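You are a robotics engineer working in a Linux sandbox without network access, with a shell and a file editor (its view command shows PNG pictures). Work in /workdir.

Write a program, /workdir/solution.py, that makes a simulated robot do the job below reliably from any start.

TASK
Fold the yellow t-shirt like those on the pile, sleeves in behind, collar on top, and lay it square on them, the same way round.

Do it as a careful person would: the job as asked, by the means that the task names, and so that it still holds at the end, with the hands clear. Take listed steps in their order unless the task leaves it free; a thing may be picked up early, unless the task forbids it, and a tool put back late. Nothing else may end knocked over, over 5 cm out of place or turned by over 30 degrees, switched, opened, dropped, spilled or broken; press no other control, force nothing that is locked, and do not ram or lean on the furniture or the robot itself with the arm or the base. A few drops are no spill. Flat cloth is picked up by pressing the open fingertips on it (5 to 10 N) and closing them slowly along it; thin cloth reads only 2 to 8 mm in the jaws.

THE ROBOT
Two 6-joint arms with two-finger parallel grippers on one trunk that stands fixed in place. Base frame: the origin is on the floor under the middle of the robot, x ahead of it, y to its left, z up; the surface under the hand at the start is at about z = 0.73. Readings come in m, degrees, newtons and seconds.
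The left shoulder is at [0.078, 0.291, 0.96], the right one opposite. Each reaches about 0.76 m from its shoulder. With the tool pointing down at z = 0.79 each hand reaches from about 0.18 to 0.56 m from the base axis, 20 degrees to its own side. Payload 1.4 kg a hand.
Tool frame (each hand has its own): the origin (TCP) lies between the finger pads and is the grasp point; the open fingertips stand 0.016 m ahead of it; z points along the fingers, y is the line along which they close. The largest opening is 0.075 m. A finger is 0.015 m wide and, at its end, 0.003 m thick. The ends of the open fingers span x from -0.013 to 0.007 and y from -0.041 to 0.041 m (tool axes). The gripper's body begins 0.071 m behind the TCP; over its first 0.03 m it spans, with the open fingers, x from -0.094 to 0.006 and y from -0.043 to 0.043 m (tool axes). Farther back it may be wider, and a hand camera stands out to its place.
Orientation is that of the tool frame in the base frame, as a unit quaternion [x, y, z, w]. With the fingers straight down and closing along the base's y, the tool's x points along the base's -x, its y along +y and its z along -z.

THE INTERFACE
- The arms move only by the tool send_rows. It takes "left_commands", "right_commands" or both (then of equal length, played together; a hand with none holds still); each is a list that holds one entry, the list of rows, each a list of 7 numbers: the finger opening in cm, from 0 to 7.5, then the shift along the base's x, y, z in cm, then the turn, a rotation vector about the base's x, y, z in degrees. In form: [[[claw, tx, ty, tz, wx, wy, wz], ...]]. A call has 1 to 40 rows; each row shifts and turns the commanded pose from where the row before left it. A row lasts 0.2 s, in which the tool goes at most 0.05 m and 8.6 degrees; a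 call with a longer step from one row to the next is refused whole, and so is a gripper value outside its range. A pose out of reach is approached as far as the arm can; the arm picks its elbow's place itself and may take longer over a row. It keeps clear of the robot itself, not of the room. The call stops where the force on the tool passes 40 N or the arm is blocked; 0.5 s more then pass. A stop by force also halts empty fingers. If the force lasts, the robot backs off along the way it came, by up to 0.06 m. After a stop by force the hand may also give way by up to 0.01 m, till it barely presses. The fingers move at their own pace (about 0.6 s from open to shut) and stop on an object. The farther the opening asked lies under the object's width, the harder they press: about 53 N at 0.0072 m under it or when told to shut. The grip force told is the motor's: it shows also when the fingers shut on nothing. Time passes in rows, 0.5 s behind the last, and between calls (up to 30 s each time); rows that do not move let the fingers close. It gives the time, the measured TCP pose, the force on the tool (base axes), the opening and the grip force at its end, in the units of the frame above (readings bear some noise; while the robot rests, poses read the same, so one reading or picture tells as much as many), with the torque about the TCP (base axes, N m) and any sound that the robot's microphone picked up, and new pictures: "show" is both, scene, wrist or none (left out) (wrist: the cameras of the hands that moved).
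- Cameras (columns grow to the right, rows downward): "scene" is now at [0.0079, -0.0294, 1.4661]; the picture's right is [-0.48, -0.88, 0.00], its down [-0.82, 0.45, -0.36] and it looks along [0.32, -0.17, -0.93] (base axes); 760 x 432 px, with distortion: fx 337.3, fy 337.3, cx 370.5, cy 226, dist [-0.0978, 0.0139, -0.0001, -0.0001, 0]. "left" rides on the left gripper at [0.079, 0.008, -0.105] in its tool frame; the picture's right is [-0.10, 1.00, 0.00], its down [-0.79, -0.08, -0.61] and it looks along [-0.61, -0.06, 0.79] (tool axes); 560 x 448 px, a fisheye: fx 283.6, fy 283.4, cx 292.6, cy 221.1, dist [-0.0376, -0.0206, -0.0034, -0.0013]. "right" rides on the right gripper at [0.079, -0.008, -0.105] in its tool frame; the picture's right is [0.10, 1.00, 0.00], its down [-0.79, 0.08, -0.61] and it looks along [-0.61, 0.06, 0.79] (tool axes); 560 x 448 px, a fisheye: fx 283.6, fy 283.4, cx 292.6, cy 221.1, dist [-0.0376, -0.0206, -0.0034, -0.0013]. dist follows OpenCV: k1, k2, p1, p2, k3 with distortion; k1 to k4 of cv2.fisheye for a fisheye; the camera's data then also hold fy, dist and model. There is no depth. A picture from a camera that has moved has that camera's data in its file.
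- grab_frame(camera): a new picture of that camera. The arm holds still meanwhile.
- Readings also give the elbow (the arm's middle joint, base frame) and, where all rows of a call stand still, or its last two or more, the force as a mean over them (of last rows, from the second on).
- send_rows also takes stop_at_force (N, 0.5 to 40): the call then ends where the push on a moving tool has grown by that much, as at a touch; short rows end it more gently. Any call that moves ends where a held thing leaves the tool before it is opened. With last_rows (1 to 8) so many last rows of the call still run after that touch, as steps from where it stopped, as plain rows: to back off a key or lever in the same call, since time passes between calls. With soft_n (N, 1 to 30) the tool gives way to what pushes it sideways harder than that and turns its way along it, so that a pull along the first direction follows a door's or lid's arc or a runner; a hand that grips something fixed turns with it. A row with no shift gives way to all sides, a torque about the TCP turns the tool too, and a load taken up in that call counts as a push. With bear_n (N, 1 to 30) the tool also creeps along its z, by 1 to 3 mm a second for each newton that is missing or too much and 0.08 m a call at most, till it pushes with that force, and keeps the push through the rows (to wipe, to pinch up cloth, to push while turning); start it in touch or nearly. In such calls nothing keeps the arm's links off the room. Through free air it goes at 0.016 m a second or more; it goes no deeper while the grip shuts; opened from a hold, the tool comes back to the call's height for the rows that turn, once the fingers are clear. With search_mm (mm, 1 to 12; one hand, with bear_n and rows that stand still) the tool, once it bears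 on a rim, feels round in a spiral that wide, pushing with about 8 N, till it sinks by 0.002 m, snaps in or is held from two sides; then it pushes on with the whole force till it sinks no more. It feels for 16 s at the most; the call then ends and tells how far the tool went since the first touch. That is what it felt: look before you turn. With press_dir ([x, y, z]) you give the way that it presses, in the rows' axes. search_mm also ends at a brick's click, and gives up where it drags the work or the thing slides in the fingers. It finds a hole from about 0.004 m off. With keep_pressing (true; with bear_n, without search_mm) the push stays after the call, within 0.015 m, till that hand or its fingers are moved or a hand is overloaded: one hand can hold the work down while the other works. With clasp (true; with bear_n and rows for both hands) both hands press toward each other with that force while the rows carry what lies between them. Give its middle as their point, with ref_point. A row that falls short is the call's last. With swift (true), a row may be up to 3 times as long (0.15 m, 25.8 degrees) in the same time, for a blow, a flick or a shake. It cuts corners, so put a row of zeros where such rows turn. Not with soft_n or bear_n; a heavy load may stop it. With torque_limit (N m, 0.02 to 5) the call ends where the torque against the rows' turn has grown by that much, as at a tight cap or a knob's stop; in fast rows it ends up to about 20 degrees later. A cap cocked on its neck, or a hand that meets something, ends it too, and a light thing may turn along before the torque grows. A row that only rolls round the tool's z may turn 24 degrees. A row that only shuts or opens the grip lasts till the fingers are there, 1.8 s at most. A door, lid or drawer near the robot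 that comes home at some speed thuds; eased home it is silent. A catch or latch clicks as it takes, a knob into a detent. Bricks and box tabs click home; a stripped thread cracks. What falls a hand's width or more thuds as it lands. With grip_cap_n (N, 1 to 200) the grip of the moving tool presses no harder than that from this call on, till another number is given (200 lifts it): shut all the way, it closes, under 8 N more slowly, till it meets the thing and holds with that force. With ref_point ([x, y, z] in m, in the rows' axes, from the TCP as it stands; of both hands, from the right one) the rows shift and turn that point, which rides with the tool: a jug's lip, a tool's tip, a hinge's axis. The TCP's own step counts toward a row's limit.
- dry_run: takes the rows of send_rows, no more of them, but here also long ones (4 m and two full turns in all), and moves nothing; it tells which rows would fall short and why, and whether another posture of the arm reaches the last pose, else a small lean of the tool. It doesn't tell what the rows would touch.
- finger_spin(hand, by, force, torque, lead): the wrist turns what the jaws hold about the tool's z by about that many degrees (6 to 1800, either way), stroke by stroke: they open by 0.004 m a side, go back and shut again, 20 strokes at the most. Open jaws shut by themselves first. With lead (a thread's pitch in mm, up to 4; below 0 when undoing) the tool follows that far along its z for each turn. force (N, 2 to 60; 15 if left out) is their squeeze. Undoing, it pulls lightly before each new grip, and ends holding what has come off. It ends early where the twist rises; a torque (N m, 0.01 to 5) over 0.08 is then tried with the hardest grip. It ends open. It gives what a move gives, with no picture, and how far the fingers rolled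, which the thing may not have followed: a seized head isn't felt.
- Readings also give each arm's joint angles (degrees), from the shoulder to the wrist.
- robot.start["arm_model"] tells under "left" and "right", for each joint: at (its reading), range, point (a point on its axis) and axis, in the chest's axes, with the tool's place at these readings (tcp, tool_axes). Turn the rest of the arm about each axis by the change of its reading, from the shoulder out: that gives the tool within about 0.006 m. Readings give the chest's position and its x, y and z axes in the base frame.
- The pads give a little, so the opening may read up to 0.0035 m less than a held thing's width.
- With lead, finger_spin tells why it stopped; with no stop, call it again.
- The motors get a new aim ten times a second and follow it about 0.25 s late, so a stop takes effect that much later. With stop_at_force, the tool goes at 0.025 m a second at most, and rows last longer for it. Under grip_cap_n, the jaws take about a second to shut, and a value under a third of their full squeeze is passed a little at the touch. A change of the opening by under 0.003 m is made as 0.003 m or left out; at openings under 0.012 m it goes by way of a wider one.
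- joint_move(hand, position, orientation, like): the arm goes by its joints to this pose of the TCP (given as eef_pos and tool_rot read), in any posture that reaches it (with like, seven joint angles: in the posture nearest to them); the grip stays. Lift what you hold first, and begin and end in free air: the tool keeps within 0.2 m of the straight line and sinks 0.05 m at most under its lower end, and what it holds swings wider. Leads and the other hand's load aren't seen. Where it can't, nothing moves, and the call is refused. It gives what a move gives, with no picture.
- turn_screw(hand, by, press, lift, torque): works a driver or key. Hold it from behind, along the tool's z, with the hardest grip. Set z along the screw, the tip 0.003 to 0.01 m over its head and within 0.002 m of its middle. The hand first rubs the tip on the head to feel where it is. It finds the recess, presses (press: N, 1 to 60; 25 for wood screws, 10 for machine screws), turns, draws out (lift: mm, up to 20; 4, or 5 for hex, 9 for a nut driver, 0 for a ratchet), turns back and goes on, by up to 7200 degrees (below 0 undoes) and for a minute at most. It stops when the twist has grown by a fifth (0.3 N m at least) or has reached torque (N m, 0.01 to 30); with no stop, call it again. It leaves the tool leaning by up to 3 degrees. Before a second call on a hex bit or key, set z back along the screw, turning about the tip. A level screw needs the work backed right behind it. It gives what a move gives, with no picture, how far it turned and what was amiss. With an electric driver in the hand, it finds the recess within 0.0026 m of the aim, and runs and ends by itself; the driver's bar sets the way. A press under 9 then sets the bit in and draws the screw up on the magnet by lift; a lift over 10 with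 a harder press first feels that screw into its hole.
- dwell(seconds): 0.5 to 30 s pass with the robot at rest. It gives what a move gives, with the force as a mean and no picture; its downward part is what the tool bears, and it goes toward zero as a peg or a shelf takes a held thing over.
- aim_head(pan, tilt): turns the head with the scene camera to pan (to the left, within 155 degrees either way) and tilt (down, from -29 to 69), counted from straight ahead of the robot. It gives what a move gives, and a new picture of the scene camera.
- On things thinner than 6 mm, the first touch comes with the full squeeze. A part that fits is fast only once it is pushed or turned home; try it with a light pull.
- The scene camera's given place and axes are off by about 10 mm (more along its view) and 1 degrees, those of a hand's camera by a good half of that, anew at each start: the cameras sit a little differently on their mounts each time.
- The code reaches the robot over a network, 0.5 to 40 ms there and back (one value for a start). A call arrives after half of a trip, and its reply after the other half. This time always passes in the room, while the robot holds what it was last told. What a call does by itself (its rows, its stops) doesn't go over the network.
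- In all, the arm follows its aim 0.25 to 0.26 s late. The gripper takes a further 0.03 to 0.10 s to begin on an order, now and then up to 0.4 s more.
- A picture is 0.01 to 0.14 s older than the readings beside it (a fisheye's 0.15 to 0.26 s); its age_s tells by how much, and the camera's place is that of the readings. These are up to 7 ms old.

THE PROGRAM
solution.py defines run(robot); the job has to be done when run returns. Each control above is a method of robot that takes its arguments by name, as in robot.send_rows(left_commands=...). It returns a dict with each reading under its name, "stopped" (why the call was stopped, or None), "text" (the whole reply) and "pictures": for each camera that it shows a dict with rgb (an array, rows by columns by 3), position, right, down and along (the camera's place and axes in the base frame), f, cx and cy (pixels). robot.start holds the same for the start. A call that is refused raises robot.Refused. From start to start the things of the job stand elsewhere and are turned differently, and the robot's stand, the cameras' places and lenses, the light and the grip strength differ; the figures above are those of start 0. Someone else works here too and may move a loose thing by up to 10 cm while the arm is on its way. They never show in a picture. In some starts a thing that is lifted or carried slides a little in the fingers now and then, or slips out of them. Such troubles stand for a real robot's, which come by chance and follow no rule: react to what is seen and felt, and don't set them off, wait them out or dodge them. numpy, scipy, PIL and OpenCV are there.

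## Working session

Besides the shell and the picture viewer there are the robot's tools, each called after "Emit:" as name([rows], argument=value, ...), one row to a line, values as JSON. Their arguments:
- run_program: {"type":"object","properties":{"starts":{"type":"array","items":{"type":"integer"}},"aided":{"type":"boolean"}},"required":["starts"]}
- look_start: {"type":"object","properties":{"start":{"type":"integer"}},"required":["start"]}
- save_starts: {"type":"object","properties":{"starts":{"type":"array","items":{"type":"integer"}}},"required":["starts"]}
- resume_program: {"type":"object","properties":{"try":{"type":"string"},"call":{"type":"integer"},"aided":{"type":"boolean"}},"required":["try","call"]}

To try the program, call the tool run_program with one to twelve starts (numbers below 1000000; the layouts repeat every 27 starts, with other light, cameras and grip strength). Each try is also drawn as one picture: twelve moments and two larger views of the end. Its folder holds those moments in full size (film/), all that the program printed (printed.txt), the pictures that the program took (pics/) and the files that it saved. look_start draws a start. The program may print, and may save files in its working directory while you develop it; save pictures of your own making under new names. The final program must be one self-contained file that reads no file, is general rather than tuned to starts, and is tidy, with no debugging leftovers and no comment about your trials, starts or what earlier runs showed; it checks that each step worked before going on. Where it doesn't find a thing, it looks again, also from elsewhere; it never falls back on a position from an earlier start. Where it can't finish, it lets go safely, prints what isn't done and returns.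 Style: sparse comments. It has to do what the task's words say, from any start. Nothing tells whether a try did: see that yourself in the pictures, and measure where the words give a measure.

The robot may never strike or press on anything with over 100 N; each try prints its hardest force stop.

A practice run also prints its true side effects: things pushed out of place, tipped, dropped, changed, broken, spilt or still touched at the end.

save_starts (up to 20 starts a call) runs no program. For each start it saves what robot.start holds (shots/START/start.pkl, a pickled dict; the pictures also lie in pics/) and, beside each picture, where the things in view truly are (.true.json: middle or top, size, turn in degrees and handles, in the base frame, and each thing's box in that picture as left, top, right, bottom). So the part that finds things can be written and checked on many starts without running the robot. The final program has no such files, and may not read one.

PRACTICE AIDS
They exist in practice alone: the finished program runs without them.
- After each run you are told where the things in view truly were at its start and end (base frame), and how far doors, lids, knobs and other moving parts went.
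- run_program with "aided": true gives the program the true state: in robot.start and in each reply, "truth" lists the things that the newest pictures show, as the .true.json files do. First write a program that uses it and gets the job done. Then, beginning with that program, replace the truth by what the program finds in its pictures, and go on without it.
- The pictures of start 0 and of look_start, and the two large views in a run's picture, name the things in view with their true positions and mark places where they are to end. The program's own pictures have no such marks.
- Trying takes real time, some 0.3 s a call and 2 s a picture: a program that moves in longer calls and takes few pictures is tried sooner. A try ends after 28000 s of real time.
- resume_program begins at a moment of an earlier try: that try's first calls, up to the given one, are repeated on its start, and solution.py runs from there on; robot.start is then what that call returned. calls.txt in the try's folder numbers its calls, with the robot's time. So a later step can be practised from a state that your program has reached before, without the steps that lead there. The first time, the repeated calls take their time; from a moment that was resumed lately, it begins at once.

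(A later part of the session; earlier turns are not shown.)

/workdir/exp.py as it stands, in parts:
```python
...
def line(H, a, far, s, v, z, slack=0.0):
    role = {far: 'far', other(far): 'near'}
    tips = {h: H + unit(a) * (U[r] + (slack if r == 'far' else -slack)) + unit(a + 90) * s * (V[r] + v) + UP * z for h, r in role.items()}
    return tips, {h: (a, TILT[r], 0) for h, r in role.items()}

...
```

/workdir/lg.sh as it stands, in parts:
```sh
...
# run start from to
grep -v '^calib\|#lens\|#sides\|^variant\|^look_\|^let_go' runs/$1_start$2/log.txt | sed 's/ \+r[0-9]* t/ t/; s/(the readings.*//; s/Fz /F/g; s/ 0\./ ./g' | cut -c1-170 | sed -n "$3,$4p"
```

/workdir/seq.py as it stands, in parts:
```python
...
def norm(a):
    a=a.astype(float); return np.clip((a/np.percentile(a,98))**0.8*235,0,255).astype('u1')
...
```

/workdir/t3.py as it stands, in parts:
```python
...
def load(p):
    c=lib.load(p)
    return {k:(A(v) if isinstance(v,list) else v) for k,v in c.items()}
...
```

View /workdir/runs/026_start5/film.png

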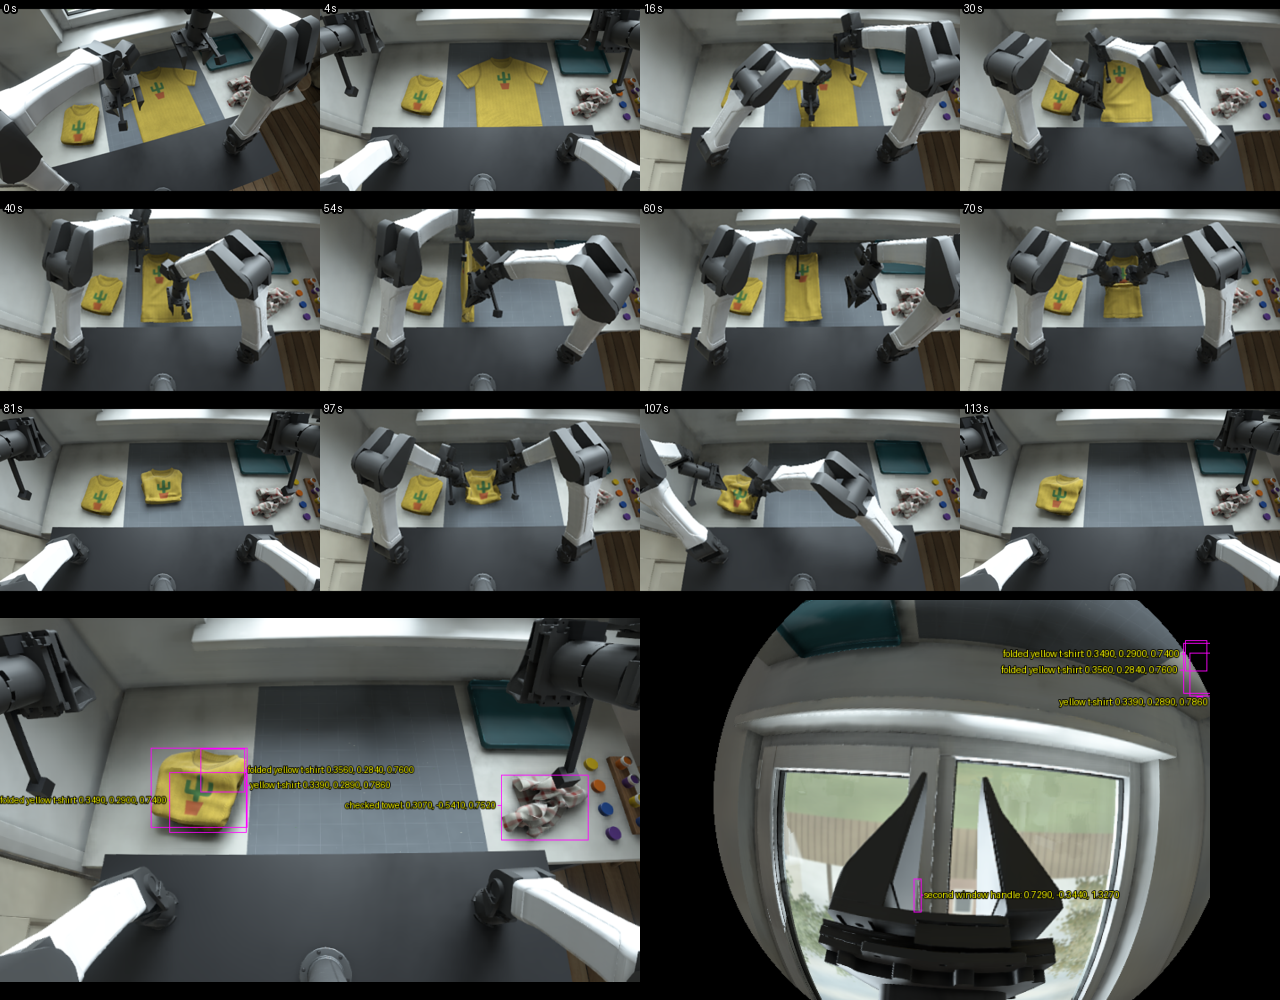

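```bash
cd /workdir && for s in 3 10 19 16 12 8 7 6 20 5 14; do echo "== $s"; grep '#packet\|#strip' runs/026_start$s/log.txt | cut -c1-260; grep -A1 'look_fold_half' runs/026_start$s/log.txt | grep truth | cut -c1-260; done; python3 - <<'E'
import json,glob
p=sorted(glob.glob('/workdir/runs/026_start5/p*look_stack_scene.json'))[0]
for t in json.load(open(p))['truth']:
    if 'shirt' in t['name']: print(t)
E
```

```text
== 3
  #strip [0.389,-0.001,0.73] 0.019 [[0.097,-0.095],[0.091,-0.093],[0.085,-0.085],[0.079,-0.081],[0.073,-0.077]]
  #packet [0.381,0.006,0.73] 3.678 [[0.09,-0.091],[0.094,-0.101],[0.096,-0.106],[0.096,-0.088],[0.108,-0.088],[0.083,-0.081]] [-0.095,-0.108] [0.113,0.108]
  #truth corners [[0.301,-0.087],[0.487,-0.073],[0.443,0.116],[0.317,0.086]] own [[0.366,0.057],[0.37,-0.065],[0.433,0.004],[0.439,0.038]] neck [0.483,0.001] top 0.779 pile [([0.376, 0.347], 5.0), ([0.37, 0.352], 2.0)]
== 10
  #strip [0.386,0.017,0.73] 4.612 [[0.096,-0.087],[0.085,-0.086],[0.08,-0.081],[0.077,-0.076],[0.073,-0.074]]
  #packet [0.389,0.012,0.73] 9.947 [[0.084,-0.082],[0.085,-0.087],[0.104,-0.092],[0.098,-0.099],[0.098,-0.103],[0.062,-0.068]] [-0.079,-0.103] [0.088,0.104]
  #truth corners [[0.338,-0.065],[0.476,-0.075],[0.449,0.124],[0.314,0.087]] own [[0.366,0.089],[0.359,-0.006],[0.446,-0.052],[0.432,0.019]] neck [0.476,0.021] top 0.784 pile [([0.394, 0.407], -6.0), ([0.388, 0.412], -9.0)]
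== 19
  #strip [0.398,0.003,0.73] 2.176 [[0.096,-0.086],[0.087,-0.087],[0.084,-0.089],[0.082,-0.084],[0.078,-0.077]]
  #strip [0.399,0.003,0.73] 2.160 [[0.096,-0.084],[0.087,-0.087],[0.084,-0.089],[0.082,-0.082],[0.078,-0.077]]
  #packet [0.401,-0.0,0.73] -3.803 [[0.075,-0.096],[0.099,-0.096],[0.102,-0.1],[0.093,-0.098],[0.1,-0.098],[0.079,-0.095]] [-0.095,-0.1] [0.105,0.102]
  #truth corners [[0.32,-0.081],[0.482,-0.095],[0.473,0.103],[0.312,0.078]] own [[0.37,0.066],[0.377,-0.029],[0.422,0.015],[0.455,-0.01]] neck [0.494,0.0] top 0.775 pile [([0.468, 0.353], 6.0), ([0.462, 0.359], 4.0)]
== 16
  #strip [0.463,-0.001,0.73] 1.084 [[0.088,-0.098],[0.085,-0.085],[0.081,-0.081],[0.077,-0.077],[0.07,-0.076]]
  #packet [0.448,0.003,0.73] 4.505 [[0.089,-0.093],[0.095,-0.111],[0.103,-0.112],[0.107,-0.12],[0.119,-0.126],[0.095,-0.112]] [-0.09,-0.126] [0.102,0.119]
  #truth corners [[0.355,-0.092],[0.517,-0.124],[0.499,0.114],[0.365,0.073]] own [[0.413,0.025],[0.412,-0.078],[0.477,-0.019],[0.504,0.067]] neck [0.532,-0.022] top 0.776 pile [([0.321, 0.321], 8.0), ([0.314, 0.328], 5.0)]
== 12
  #strip [0.386,0.007,0.73] 1.880 [[0.089,-0.105],[0.09,-0.088],[0.083,-0.085],[0.076,-0.076],[0.074,-0.072]]
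  #packet [0.384,0.013,0.73] 0.093 [[0.087,-0.093],[0.095,-0.093],[0.107,-0.093],[0.087,-0.093],[0.079,-0.087],[0.077,-0.085]] [-0.098,-0.093] [0.098,0.107]
  #truth corners [[0.313,-0.072],[0.475,-0.061],[0.465,0.106],[0.286,0.093]] own [[0.401,0.124],[0.362,-0.043],[0.401,0.035],[0.41,-0.018]] neck [0.478,0.022] top 0.769 pile [([0.414, 0.509], -20.0), ([0.406, 0.515], -23.0)]
== 8
  #strip [0.38,-0.004,0.73] -2.449 [[0.079,-0.081],[0.08,-0.082],[0.082,-0.082],[0.086,-0.086],[0.087,-0.087]]
  #packet [0.383,0.006,0.73] 4.803 [[0.082,-0.084],[0.085,-0.09],[0.099,-0.094],[0.094,-0.099],[0.1,-0.101],[0.094,-0.1]] [-0.106,-0.101] [0.103,0.1]
  #truth corners [[0.293,-0.083],[0.475,-0.097],[0.484,0.073],[0.302,0.071]] own [[0.374,0.049],[0.368,-0.028],[0.436,0.007],[0.43,-0.026]] neck [0.478,0.021] top 0.773 pile [([0.388, 0.383], 23.0), ([0.38, 0.389], 20.0)]
== 7
  #strip [0.453,0.002,0.73] 0.930 [[0.077,-0.083],[0.08,-0.08],[0.085,-0.088],[0.087,-0.089],[0.092,-0.092]]
  #packet [0.46,0.001,0.73] -1.390 [[0.084,-0.091],[0.094,-0.094],[0.093,-0.095],[0.098,-0.098],[0.098,-0.098],[0.071,-0.095]] [-0.113,-0.099] [0.095,0.098]
  #truth corners [[0.382,-0.093],[0.56,-0.104],[0.55,0.096],[0.371,0.078]] own [[0.48,0.051],[0.474,-0.019],[0.506,0.021],[0.497,-0.001]] neck [0.568,-0.012] top 0.774 pile [([0.512, 0.317], -14.0), ([0.505, 0.323], -17.0)]
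== 6
  #strip [0.353,-0.005,0.73] -1.383 [[0.075,-0.065],[0.075,-0.073],[0.079,-0.081],[0.088,-0.086],[0.093,-0.091]]
  #packet [0.363,0.004,0.73] 7.638 [[0.09,-0.092],[0.092,-0.1],[0.097,-0.104],[0.102,-0.108],[0.109,-0.116],[0.104,-0.101]] [-0.108,-0.116] [0.103,0.109]
  #packet [0.363,0.004,0.73] 8.467 [[0.09,-0.092],[0.093,-0.1],[0.097,-0.104],[0.102,-0.108],[0.108,-0.117],[0.105,-0.099]] [-0.108,-0.117] [0.104,0.108]
  #truth corners [[0.286,-0.08],[0.46,-0.101],[0.442,0.124],[0.273,0.073]] own [[0.358,0.039],[0.371,-0.04],[0.417,-0.004],[0.418,0.006]] neck [0.471,0.022] top 0.773 pile [([0.408, 0.45], 6.0), ([0.401, 0.457], 3.0)]
== 20
  #strip [0.396,0.002,0.73] -3.987 [[0.07,-0.074],[0.072,-0.073],[0.078,-0.08],[0.082,-0.084],[0.085,-0.081]]
  #packet [0.397,0.002,0.73] 0.826 [[0.091,-0.093],[0.099,-0.103],[0.104,-0.094],[0.1,-0.102],[0.105,-0.109],[0.103,-0.109]] [-0.1,-0.109] [0.099,0.105]
  #truth corners [[0.31,-0.084],[0.473,-0.115],[0.464,0.1],[0.308,0.08]] own [[0.387,0.036],[0.368,-0.026],[0.441,0.006],[0.419,0.013]] neck [0.484,-0.021] top 0.776 pile [([0.316, 0.335], 11.0), ([0.309, 0.341], 9.0)]
== 5
  #strip [0.407,-0.032,0.73] 0.788 [[0.085,-0.085],[0.082,-0.083],[0.084,-0.084],[0.085,-0.085],[0.082,-0.088]]
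  #packet [0.398,-0.03,0.73] 2.826 [[0.083,-0.091],[0.09,-0.092],[0.099,-0.094],[0.097,-0.101],[0.1,-0.105],[0.089,-0.098]] [-0.095,-0.105] [0.1,0.1]
  #truth corners [[0.312,-0.089],[0.487,-0.097],[0.469,0.097],[0.306,0.074]] own [[0.405,0.043],[0.394,-0.04],[0.448,0.001],[0.438,0.004]] neck [0.491,-0.01] top 0.772 pile [([0.356, 0.284], -13.0), ([0.349, 0.29], -16.0)]
== 14
  #strip [0.399,-0.002,0.73] 2.763 [[0.075,-0.082],[0.075,-0.073],[0.077,-0.078],[0.076,-0.078],[0.081,-0.083]]
  #packet [0.4,0.0,0.73] 8.823 [[0.083,-0.083],[0.085,-0.091],[0.089,-0.091],[0.095,-0.098],[0.098,-0.105],[0.095,-0.087]] [-0.1,-0.105] [0.098,0.099]
  #truth corners [[0.297,-0.094],[0.459,-0.105],[0.435,0.103],[0.273,0.059]] own [[0.349,0.014],[0.354,-0.034],[0.421,0.02],[0.392,0.007]] neck [0.462,0.001] top 0.773 pile [([0.381, 0.391], -25.0), ([0.373, 0.398], -28.0)]
{'name': 'yellow t-shirt', 'centre': [0.339, 0.289, 0.786], 'corners': [[0.403, 0.177, 0.792], [0.432, 0.373, 0.774], [0.275, 0.384, 0.789], [0.242, 0.222, 0.786]], 'top_z': 0.812, 'own_corners': [[0.378, 0.331, 0.772], [0.39, 0.218, 0.772], [0.399, 0.281, 0.779], [0.391, 0.286, 0.772]], 'lies_open': 0.29, 'neck': [0.426, 0.257, 0.772]}
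{'name': 'folded yellow t-shirt', 'centre': [0.356, 0.284, 0.76], 'size': [0.18, 0.199, 0.02], 'yaw': -103.0, 'tilt': 0, 'foot_top_z': [0.75, 0.771]}
{'name': 'folded yellow t-shirt', 'centre': [0.349, 0.29, 0.74], 'size': [0.18, 0.199, 0.02], 'yaw': -106.0, 'tilt': 0, 'foot_top_z': [0.727, 0.752]}
```

```bash
cd /workdir && python3 - <<'E'
import glob
from PIL import Image, ImageDraw
import numpy as np
S=[5,7,10,8]
rows=[]
for s in S:
    P=sorted(glob.glob(f'runs/026_start{s}/p*stack*.png'))
    P=[p for p in P if 'look' not in p]
    rows.append(P[2:])
W=Image.new('RGB',(380*5,304*len(S)))
for i,r in enumerate(rows):
    for j,p in enumerate(r[:5]):
        im=Image.open(p).convert('RGB')
        im=im.crop((220,100,470,300)) if 'scene' in p else im.crop((30,0,530,400))
        im=im.resize((380,304),Image.BICUBIC); a=np.array(im).astype(float); im=Image.fromarray(np.clip((a/np.percentile(a,97))**0.8*235,0,255).astype('u1'))
        ImageDraw.Draw(im).text((3,3),p[9:],fill='red'); W.paste(im,(j*380,i*304))
W.save('v/a.png')
E
```

```text
(no output)
```

View /workdir/v/a.png

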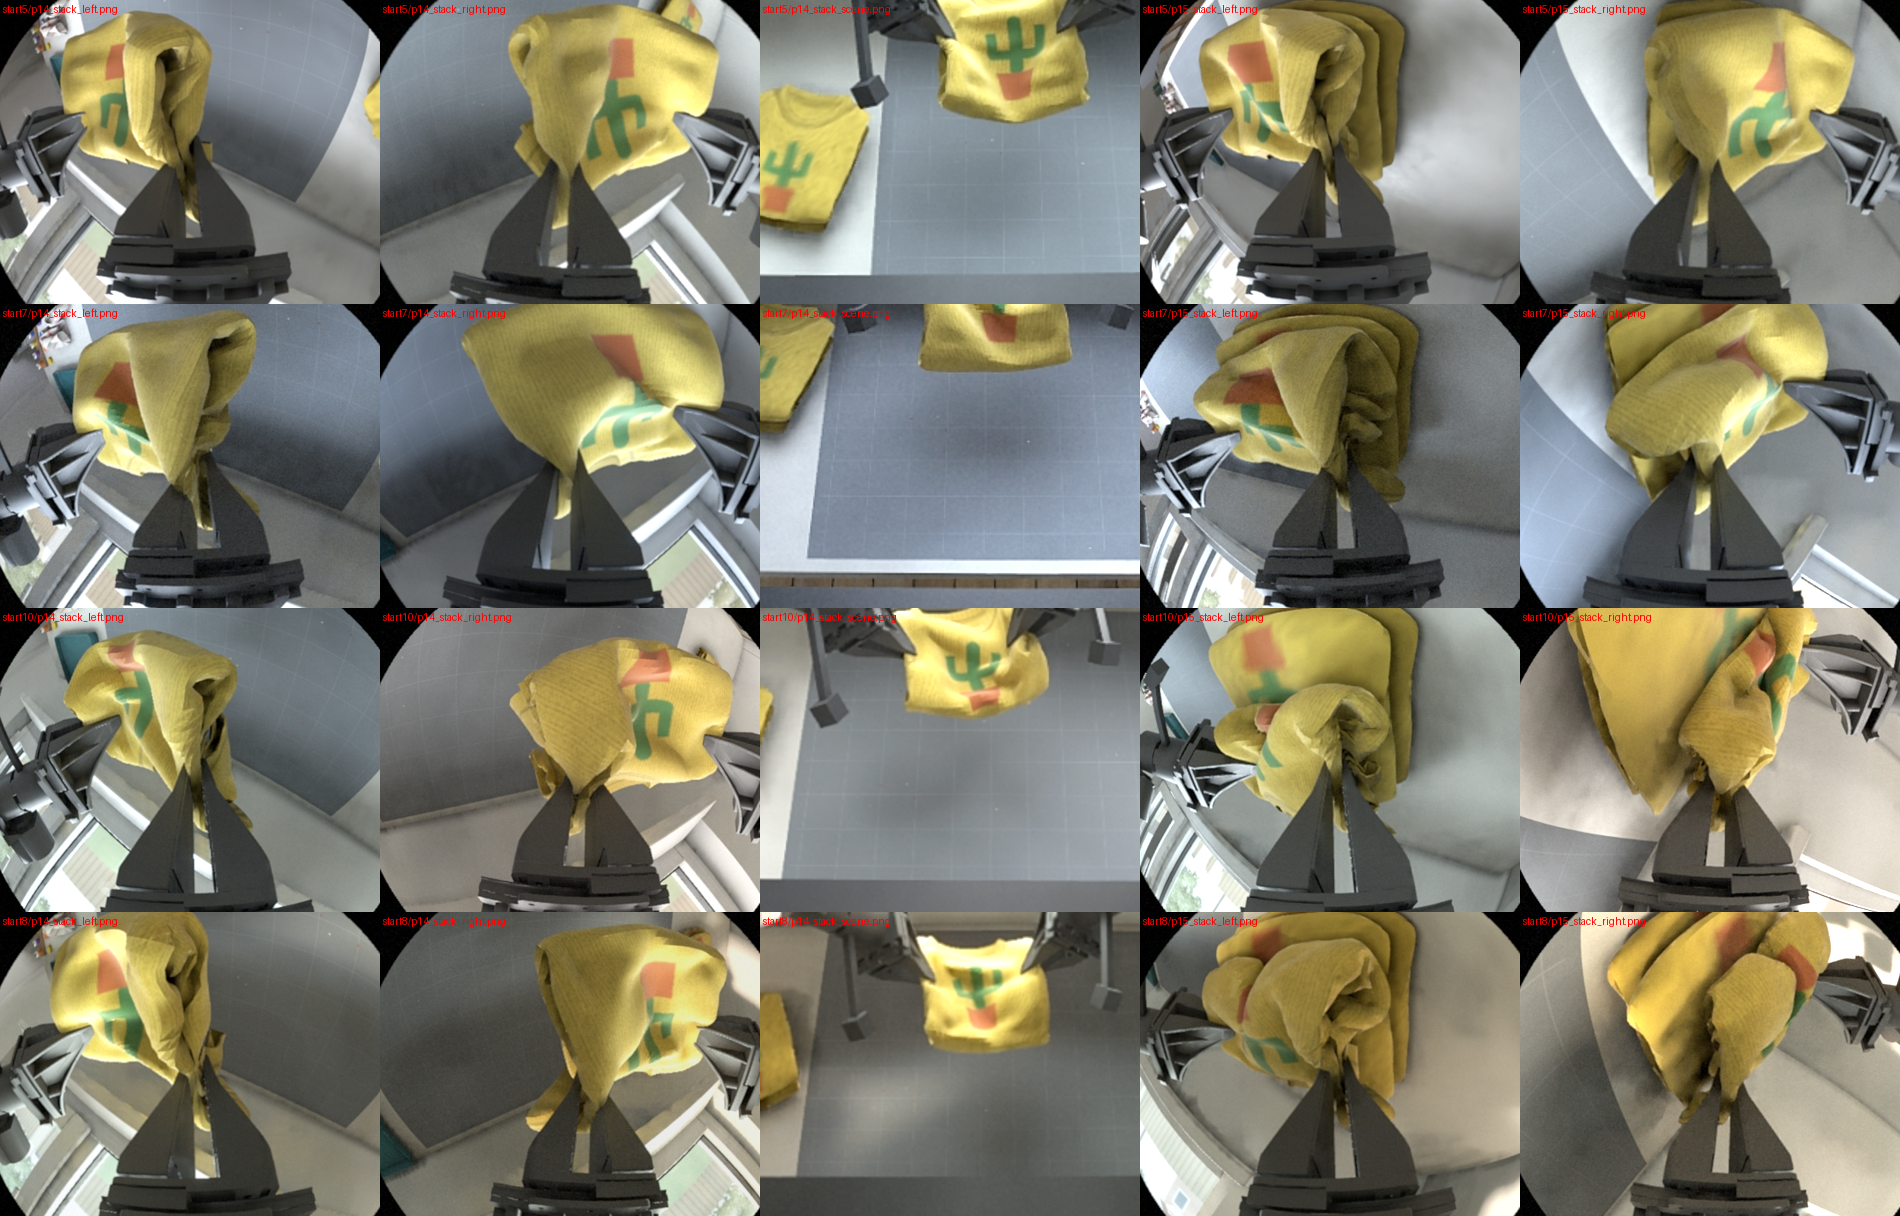

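```bash
cd /workdir && ls runs | sed 's/_start/ /' | awk '{a[$1]=a[$1]" "$2} END{for(k in a) print k, a[k]}' | sort; for r in 023 024 025; do f=$(ls runs/${r}_start*/solution.py | head -1); grep '^VARIANT' $f | cut -c1-700; done; for s in 5 7 8 10; do echo "== $s"; grep '^stack\|^gather' runs/026_start$s/log.txt | sed 's/ \+r[0-9]* t/ t/; s/Fz /F/g; s/ 0\./ ./g' | tail -5; grep '#truth' runs/026_start$s/log.txt | grep -o 'top [0-9.]*' | tr '\n' ' '; done
```

```text
002  1
004  8
005  8
006  10 19 26
008  10 118 145 172 199 37 64 91
009  0 10 13 14 19 20 25 26 3 37 64 8
010  10 14 15 16 18 19 2 20 26 3 7 8
011  1 2 3 4
012  14
013  14
014  2
015  10 14 16 18 19 20 21 3 5 7 8 9
016  10 14 16 18 19 20 21 3 5 7 8 9
017  10 14 16 18 19 20 21 3 5 7 8 9
018  10 14 16 18 19 20 21 3 5 7 8 9
019  1 2 3 4 5
020  14
021  14
022  10 14 16 18 19 20 21 3 5 7 8 9
023  14
024  14
025  10 12 14 16 19 20 24 3 5 6 7 8
026  10 12 14 16 19 20 24 3 5 6 7 8
VARIANT = {405.7: {}, 385.8: {}, 365.9: {}, 401.1: {'ahead': 0.13, 'lift': 0.15, 'behind': 0.02}, 411.5: {'ahead': 0.13, 'lift': 0.15, 'behind': 0.02}, 342.4: {'ahead': 0.13, 'lift': 0.15, 'behind': 0.02}, 345.0: {'ahead': 0.13, 'lift': 0.15, 'behind': 0.07}, 416.2: {'ahead': 0.13, 'lift': 0.15, 'behind': 0.07}, 356.8: {'ahead': 0.13, 'lift': 0.15, 'behind': 0.07}, 422.0: {'ahead': 0.07, 'lift': 0.15, 'behind': 0.08}, 387.5: {'ahead': 0.07, 'lift': 0.15, 'behind': 0.08}, 383.5: {'ahead': 0.07, 'lift': 0.15, 'behind': 0.08}}
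== 5
gather t96.8 | l .388 .061 .739 (2 10 -30) e[-1,-1,3] F5 g 8.4/53 | r .398 -0.061 .740 (3 10 30) e[0,-1,4] F5 g 7.6/14
stack t100.0 | l .415 .065 .908 (4 10 -33) e[-4,1,-12] F-3 g 8.4/52 | r .425 -0.060 .911 (1 10 34) e[-3,-1,-9] F-3 g 7.2/12
stack t103.8 | l .413 .327 .921 (-12 11 -35) e[-5,-4,1] F-2 g 8.4/52 | r .393 .216 .922 (-12 12 35) e[-1,-1,2] F-2 g 7.2/12
stack t106.7 | l .353 .346 .793 (-12 12 -34) e[3,-1,6] F2 g 8.4/51 | r .328 .235 .799 (-13 12 36) e[3,3,12] F1 g 7.2/12
stack t109.8 | l .360 .402 .911 (-12 13 -34) e[-3,-4,-6] F-1 g 30.4/0 | r .309 .176 .908 (-13 11 34) e[-3,2,-9] F-1 g 29.6/0
top 0.739 top 0.752 top 0.758 top 0.772 top 0.939 top 0.812 == 7
gather t105.2 | l .474 .051 .736 (-1 9 -29) e[-1,0,1] F4 g 7.8/25 | r .478 -0.055 .740 (0 11 30) e[4,3,4] F4 g 8.5/19
stack t108.3 | l .501 .051 .905 (0 10 -33) e[-4,1,-15] F-1 g 7.7/25 | r .503 -0.058 .905 (-2 10 33) e[-2,0,-15] F-2 g 8.2/17
stack t113.3 | l .572 .346 .922 (-13 29 -22) e[-2,-3,2] F-1 g 7.7/24 | r .551 .250 .921 (-15 22 63) e[-3,-1,1] F-1 g 8.0/16
stack t116.6 | l .511 .367 .795 (-15 17 -28) e[5,-1,8] F2 g 7.5/24 | r .489 .271 .796 (-16 15 51) e[2,2,9] F2 g 8.0/16
stack t120.2 | l .521 .426 .904 (-1 17 -15) e[-1,1,-13] F-2 g 29.8/0 | r .467 .211 .899 (-16 14 49) e[-4,0,-18] F-2 g 30.1/0
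top 0.739 top 0.751 top 0.752 top 0.774 top 0.939 top 0.821 == 8
gather t100.1 | l .379 .060 .739 (4 10 -29) e[2,1,4] F5 g 8.3/54 | r .385 -0.053 .739 (5 10 29) e[-1,1,4] F5 g 8.3/22
stack t103.3 | l .404 .064 .908 (5 10 -33) e[-3,3,-12] F-2 g 8.1/54 | r .412 -0.051 .909 (4 10 33) e[-4,0,-11] F-2 g 8.1/20
stack t108.6 | l .415 .454 .922 (21 15 -28) e[2,-2,2] F-2 g 8.0/53 | r .454 .364 .914 (15 52 75) e[-3,-3,-6] F2 g 7.8/19
stack t112.3 | l .354 .434 .791 (21 14 -32) e[6,6,4] F2 g 8.0/53 | r .396 .343 .802 (22 36 58) e[4,3,15] F2 g 7.7/18
stack t115.5 | l .325 .480 .911 (24 17 -18) e[0,-3,-6] F-2 g 30.0/0 | r .411 .283 .900 (19 31 56) e[-4,-2,-17] F-2 g 30.4/0
top 0.739 top 0.753 top 0.754 top 0.773 top 0.938 top 0.820 == 10
gather t100.3 | l .381 .089 .736 (9 9 -29) e[0,2,0] F4 g 7.0/20 | r .409 -0.011 .751 (10 10 31) e[3,4,15] F7 g 8.4/21
stack t103.5 | l .408 .094 .910 (10 10 -34) e[-3,2,-10] F-2 g 6.6/18 | r .431 -0.010 .909 (9 10 34) e[-4,0,-11] F-1 g 8.0/20
stack t108.7 | l .451 .448 .921 (-7 18 -27) e[-1,-4,1] F-1 g 6.6/17 | r .451 .367 .913 (-10 27 80) e[-3,-3,-7] F2 g 8.0/19
stack t112.5 | l .387 .458 .790 (-8 11 -33) e[4,-4,3] F3 g 6.6/18 | r .403 .383 .827 (-7 26 71) e[18,3,40] F1 g 8.0/19
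stack t116.2 | l .391 .520 .910 (-9 8 -13) e[-1,-2,-7] F-0 g 29.7/0 | r .375 .322 .914 (-10 22 67) e[-1,1,-3] F-1 g 30.4/0
top 0.739 top 0.755 top 0.758 top 0.784 top 0.941 top 0.813 
```

```bash
cd /workdir && for r in 012 013 014 015 016 017 018 019 020 021 022; do f=$(ls runs/${r}_start*/solution.py | head -1); echo "== $r $(wc -l < $f)"; grep -n '^VAR\|^PLAN\|^V *=\|^OPS\|^EXP' $f | cut -c1-600; done; which gcc g++ cc clang; python3 -c "import mujoco" ; python3 -c "import numba"; nproc
```

```text
== 012 315
185:VARIANT = {669.4: 0, 627.1: 1, 684.7: 2, 628.6: 3, 689.3: 4, 667.1: 5, 695.1: 0, 641.0: 1, 699.8: 2, 651.6: 3, 707.8: 4, 705.6: 1}
186:V = 0.092
== 013 352
185:VARIANT = {669.4: 0, 627.1: 1, 684.7: 2, 628.6: 3, 689.3: 4, 667.1: 5, 695.1: 0, 641.0: 1, 699.8: 2, 651.6: 3, 707.8: 4, 705.6: 1}
186:V = 0.092
== 014 352
185:VARIANT = {669.4: 0, 627.1: 1, 684.7: 2, 628.6: 3, 689.3: 4, 667.1: 5, 695.1: 0, 641.0: 1, 699.8: 2, 651.6: 3, 707.8: 4, 705.6: 1}
186:V = 0.092
== 015 390
185:VARIANT = {669.4: 0, 627.1: 1, 684.7: 2, 628.6: 3, 689.3: 4, 667.1: 5, 695.1: 0, 641.0: 1, 699.8: 2, 651.6: 3, 707.8: 4, 705.6: 1}
186:V = 0.092
== 016 352
== 017 332
== 018 428
285:V = {'far': 0.092, 'near': 0.083}
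== 019 231
== 020 433
293:V = {'far': 0.092, 'near': 0.083}
== 021 433
293:V = {'far': 0.092, 'near': 0.083}
== 022 432
277:V = {'far': 0.092, 'near': 0.087}
2which: no gcc in (/usr/local/sbin:/usr/local/bin:/usr/sbin:/usr/bin:/sbin:/bin)
which: no g++ in (/usr/local/sbin:/usr/local/bin:/usr/sbin:/usr/bin:/sbin:/bin)
which: no cc in (/usr/local/sbin:/usr/local/bin:/usr/sbin:/usr/bin:/sbin:/bin)
which: no clang in (/usr/local/sbin:/usr/local/bin:/usr/sbin:/usr/bin:/sbin:/bin)
Traceback (most recent call last):
  File "<string>", line 1, in <module>
    import numba
ModuleNotFoundError: No module named 'numba'
```

```bash
cd /workdir && cat > m2.py <<'E'
import mujoco, numpy as np
from PIL import Image, ImageDraw
N=40; L=0.385; ds=L/N; R=0.003
def model(lam=0.03,mu=0.8,mus=0.5):
    m=0.08/N; k=lam**3*(m*9.81/ds)/ds
    b=''
    for i in range(N):
        j=f'<joint type="hinge" axis="0 1 0" stiffness="{k}" damping="{k*0.01}" armature="2e-8"/>' if i else '<joint type="slide" axis="1 0 0"/><joint type="slide" axis="0 0 1"/><joint type="hinge" axis="0 1 0"/>'
        ex='<joint type="slide" axis="0 1 0" limited="true" range="0 1e-9"/>' if 0 else ''
        b+=f'<body name="b{i}" pos="{ds if i else 0} 0 {0 if i else R}">{j}<geom type="capsule" fromto="0 0 0 {ds} 0 0" size="{R}" mass="{m*(1.3 if 0.22<i*ds<0.34 else 1)}" friction="{mus}"/><site name="s{i}"/>'
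    b+='</body>'*N
    x=f'''<mujoco><option timestep="0.001" integrator="implicitfast" cone="elliptic" impratio="5"/><default><geom solref="0.004 1" solimp="0.98 0.995 0.001"/></default><worldbody><geom type="plane" size="2 2 1" friction="{mu}" priority="1"/>{b}
    <body name="h" mocap="true"><site name="h"/></body></worldbody><equality>{"".join(f'<connect site1="s{i}" site2="h" active="false" solref="0.005 1" solimp="0.99 0.999 0.001"/>' for i in range(N))}</equality></mujoco>'''
    return mujoco.MjModel.from_xml_string(x)
def shape(d): 
    P=d.site_xpos[:N][:,[0,2]]; return np.vstack([P,P[-1]+ds*d.xmat[N].reshape(3,3)[[0,2],0]])
def play(M,ops,speed=0.09):
    d=mujoco.MjData(M); mujoco.mj_forward(M,d); S=[]
    for u,path in ops:
        i=int(round(u/ds)); p0=d.site_xpos[i].copy(); d.mocap_pos[0]=p0; d.eq_active[i]=1; p=p0.copy()
        for x,z in path:
            q=np.array([p0[0]+x,0,z]); n=max(1,int(np.linalg.norm(q-p)/speed/0.001))
            for f in np.linspace(0,1,n): d.mocap_pos[0]=p+(q-p)*f; mujoco.mj_step(M,d)
            p=q; S.append(shape(d))
        for _ in range(200): mujoco.mj_step(M,d)
        d.eq_active[i]=0
        for _ in range(600): mujoco.mj_step(M,d)
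        S.append(shape(d))
    return S
def sheet(res,out='v/a.png',cols=3):
    W=Image.new('RGB',(620*cols,290*((len(res)+cols-1)//cols)),'white'); D=ImageDraw.Draw(W)
    for k,(name,S) in enumerate(res):
        ox,oy=k%cols*620+40,k//cols*290+275
        for j,P in enumerate(S):
            c='black' if j==len(S)-1 else ['#f88','#fb4','#8c8','#6cc','#88f','#c8c','#aaa'][j%7]
            D.line([(ox+x*1250,oy-z*1250) for x,z in P],fill=c,width=3 if j==len(S)-1 else 1)
        P=S[-1]; x0=P[:,0].min()
        D.text((ox,oy-265),'%s  len %.3f hem %.3f top %.3f x0 %.3f'%(name,P[-1,0]-x0,P[0,0]-x0,P[:,1].max(),x0),fill='black')
    W.save(out)
if __name__=='__main__':
    Dp=[(0,0.03),(0.021,0.0975),(0.049,0.14),(0.075,0.15),(0.05,0.14),(-0.05,0.05),(-0.08,0.02)]
    res=[]
    for lam in (0.02,0.03,0.04):
        for mu,mus in ((0.8,0.5),(0.5,0.5),(1.0,0.9)):
            res.append((f'lam{lam} mu{mu},{mus}',play(model(lam,mu,mus),[(0.185,Dp)])))
    sheet(res)
E
time python3 m2.py
```

```text
real	0m28.875s
user	0m28.595s
sys	0m0.115s
```

View /workdir/v/a.png

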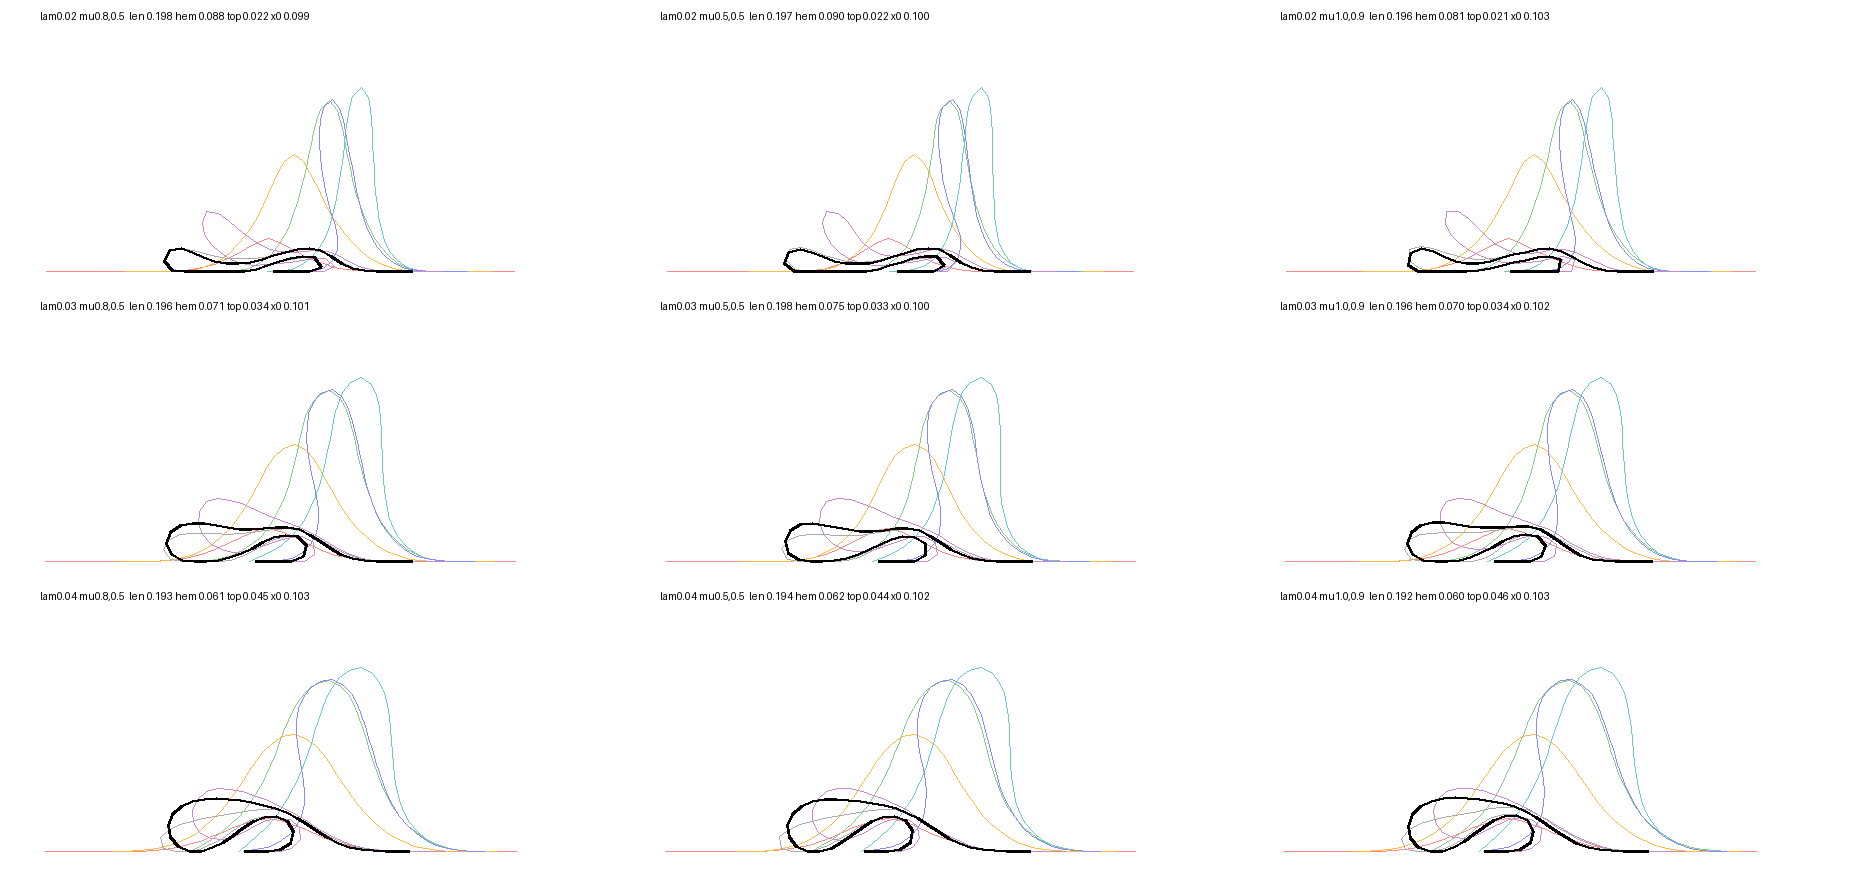

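```bash
cd /workdir && cat > m2b.py <<'E'
from m2 import *
from multiprocessing import Pool
def mk(u,ahead,h,flat,behind):
    return (u,[(0,0.03),(0.3*ahead,0.65*h),(ahead,h),(ahead-flat,h-0.003),((ahead-flat-behind)/2,h*0.55),(-behind,0.02)])
C=[(0.175,0.07,0.15,0.08,0.13),(0.175,0.07,0.165,0.04,0.11),(0.175,0.07,0.18,0.03,0.11),(0.175,0.11,0.16,0.06,0.10),(0.175,0.11,0.175,0.03,0.08),(0.175,0.11,0.145,0.12,0.12),
 (0.165,0.11,0.15,0.06,0.10),(0.165,0.11,0.165,0.03,0.08),(0.165,0.07,0.165,0.03,0.1)]
def f(c): return (str(c),play(model(0.028,0.8,0.6),[mk(*c)]))
if __name__=='__main__': sheet(Pool(2).map(f,C))
E
time python3 m2b.py
```

```text
real	0m20.130s
user	0m37.991s
sys	0m0.116s
```

View /workdir/v/a.png

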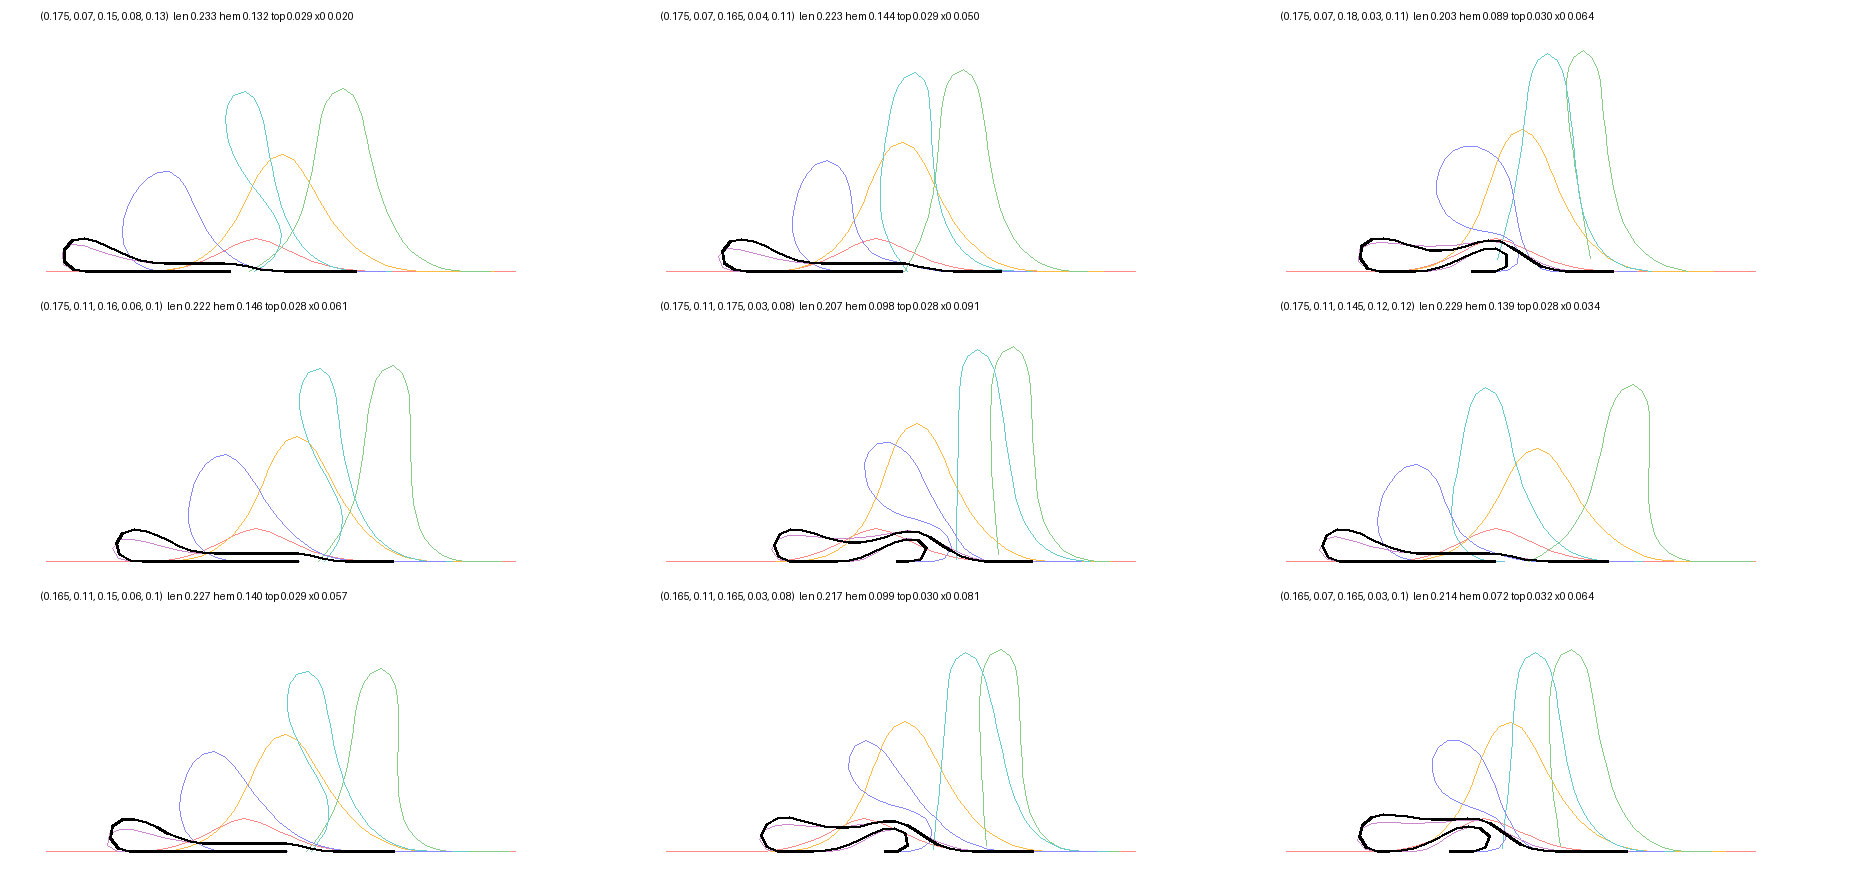

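```bash
cd /workdir && cat > m2c.py <<'E'
from m2 import *
from multiprocessing import Pool
import itertools,sys
def model2(lam,mu,mus):
    m=0.08/N; k=lam**3*(m*9.81/ds)/ds; b=''
    for i in range(N):
        j=f'<joint type="hinge" axis="0 1 0" stiffness="{k}" damping="{k*0.01}" armature="2e-8"/>' if i else '<joint type="slide" axis="1 0 0"/><joint type="slide" axis="0 0 1"/><joint type="hinge" axis="0 1 0"/>'
        b+=f'<body name="b{i}" pos="{ds if i else 0} 0 {0 if i else R}">{j}<geom type="capsule" fromto="0 0 0 {ds} 0 0" size="{R}" mass="{m*(1.3 if 0.22<i*ds<0.34 else 1)}" friction="{mus}"/><site name="s{i}"/>'
    b+='</body>'*N
    return mujoco.MjModel.from_xml_string(f'''<mujoco><option timestep="0.001" integrator="implicitfast" cone="elliptic" impratio="5"/><default><geom solref="0.004 1" solimp="0.98 0.995 0.001"/></default><worldbody><geom type="plane" size="2 2 1" friction="{mu}" priority="1"/>{b}
    {"".join(f'<body mocap="true"><site name="h{j}"/></body>' for j in range(3))}</worldbody><equality>{"".join(f'<connect site1="s{i}" site2="h{j}" active="false" solref="0.005 1" solimp="0.99 0.999 0.001"/>' for j in range(3) for i in range(N))}</equality></mujoco>''')
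def play2(M,u,path,pinch=True,speed=0.09):
    d=mujoco.MjData(M); mujoco.mj_forward(M,d); S=[]; i=int(round(u/ds)); I=[i-2,i,i+2] if pinch else [i-1,i,i+1]
    p0=d.site_xpos[i].copy(); O0=d.site_xpos[I]-p0; O=np.array([[-0.004,0,0],[0,0,0.0175],[0.004,0,0]]) if pinch else O0
    for j,k in enumerate(I): d.eq_active[j*N+k]=1
    for f in np.linspace(0,1,300): d.mocap_pos[:]=p0+O0+(O-O0)*[f*f,0,f]; mujoco.mj_step(M,d)
    p=np.zeros(3)
    for q in path:
        q=np.array([*q,0][:3]); n=max(1,int(np.linalg.norm((q-p)[:2])/speed/0.001))
        for f in np.linspace(0,1,n):
            x,z,a=p+(q-p)*f; c,s=np.cos(np.radians(a)),np.sin(np.radians(a))
            d.mocap_pos[:]=p0+[x,0,z]+O@np.array([[c,0,s],[0,1,0],[-s,0,c]]); mujoco.mj_step(M,d)
        p=q; S.append(shape(d))
    for _ in range(200): mujoco.mj_step(M,d)
    d.eq_active[:]=0
    for _ in range(700): mujoco.mj_step(M,d)
    return S+[shape(d)]
def mk(ahead,h,flat,behind): return [(0,0.03),(0.3*ahead,0.65*h),(ahead,h),(ahead-flat,h-0.003),((ahead-flat-behind)/2,h*0.55),(-behind,0.02)]
def f(c):
    lam,pinch,u,*r=c
    return (str(c),play2(model2(lam,0.8,0.6),u,mk(*r),pinch))
if __name__=='__main__':
    C=[(0.028,p,0.193,0.12,h,fl,b) for p,H in ((1,(0.125,0.14,0.155)),(0,(0.14,0.155,0.17))) for h in H for fl,b in ((0.06,0.08),(0.09,0.1),(0.13,0.13))]
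    R_=Pool(2).map(f,C); sheet(R_[:9]); sheet(R_[9:],'v/b.png')
    for n,S in R_: P=S[-1]; x0=P[:,0].min(); print(n,'len %.3f hem %.3f top %.3f x0 %.3f'%(P[-1,0]-x0,P[0,0]-x0,P[:,1].max(),x0))
E
time python3 m2c.py
```

```text
(0.028, 1, 0.193, 0.12, 0.125, 0.06, 0.08) len 0.178 hem 0.131 top 0.028 x0 0.094
(0.028, 1, 0.193, 0.12, 0.125, 0.09, 0.1) len 0.182 hem 0.150 top 0.031 x0 0.073
(0.028, 1, 0.193, 0.12, 0.125, 0.13, 0.13) len 0.189 hem 0.179 top 0.027 x0 0.045
(0.028, 1, 0.193, 0.12, 0.14, 0.06, 0.08) len 0.182 hem 0.148 top 0.031 x0 0.093
(0.028, 1, 0.193, 0.12, 0.14, 0.09, 0.1) len 0.189 hem 0.179 top 0.027 x0 0.075
(0.028, 1, 0.193, 0.12, 0.14, 0.13, 0.13) len 0.189 hem 0.179 top 0.028 x0 0.045
(0.028, 1, 0.193, 0.12, 0.155, 0.06, 0.08) len 0.189 hem 0.179 top 0.028 x0 0.095
(0.028, 1, 0.193, 0.12, 0.155, 0.09, 0.1) len 0.195 hem 0.173 top 0.028 x0 0.068
(0.028, 1, 0.193, 0.12, 0.155, 0.13, 0.13) len 0.189 hem 0.179 top 0.027 x0 0.044
(0.028, 0, 0.193, 0.12, 0.14, 0.06, 0.08) len 0.197 hem 0.118 top 0.028 x0 0.100
(0.028, 0, 0.193, 0.12, 0.14, 0.09, 0.1) len 0.195 hem 0.133 top 0.030 x0 0.082
(0.028, 0, 0.193, 0.12, 0.14, 0.13, 0.13) len 0.210 hem 0.158 top 0.028 x0 0.043
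(0.028, 0, 0.193, 0.12, 0.155, 0.06, 0.08) len 0.196 hem 0.127 top 0.030 x0 0.102
(0.028, 0, 0.193, 0.12, 0.155, 0.09, 0.1) len 0.188 hem 0.147 top 0.029 x0 0.082
(0.028, 0, 0.193, 0.12, 0.155, 0.13, 0.13) len 0.214 hem 0.153 top 0.029 x0 0.038
(0.028, 0, 0.193, 0.12, 0.17, 0.06, 0.08) len 0.218 hem 0.150 top 0.028 x0 0.085
(0.028, 0, 0.193, 0.12, 0.17, 0.09, 0.1) len 0.212 hem 0.157 top 0.028 x0 0.071
(0.028, 0, 0.193, 0.12, 0.17, 0.13, 0.13) len 0.208 hem 0.159 top 0.028 x0 0.044
real	0m55.393s
user	1m39.299s
sys	0m0.141s
```

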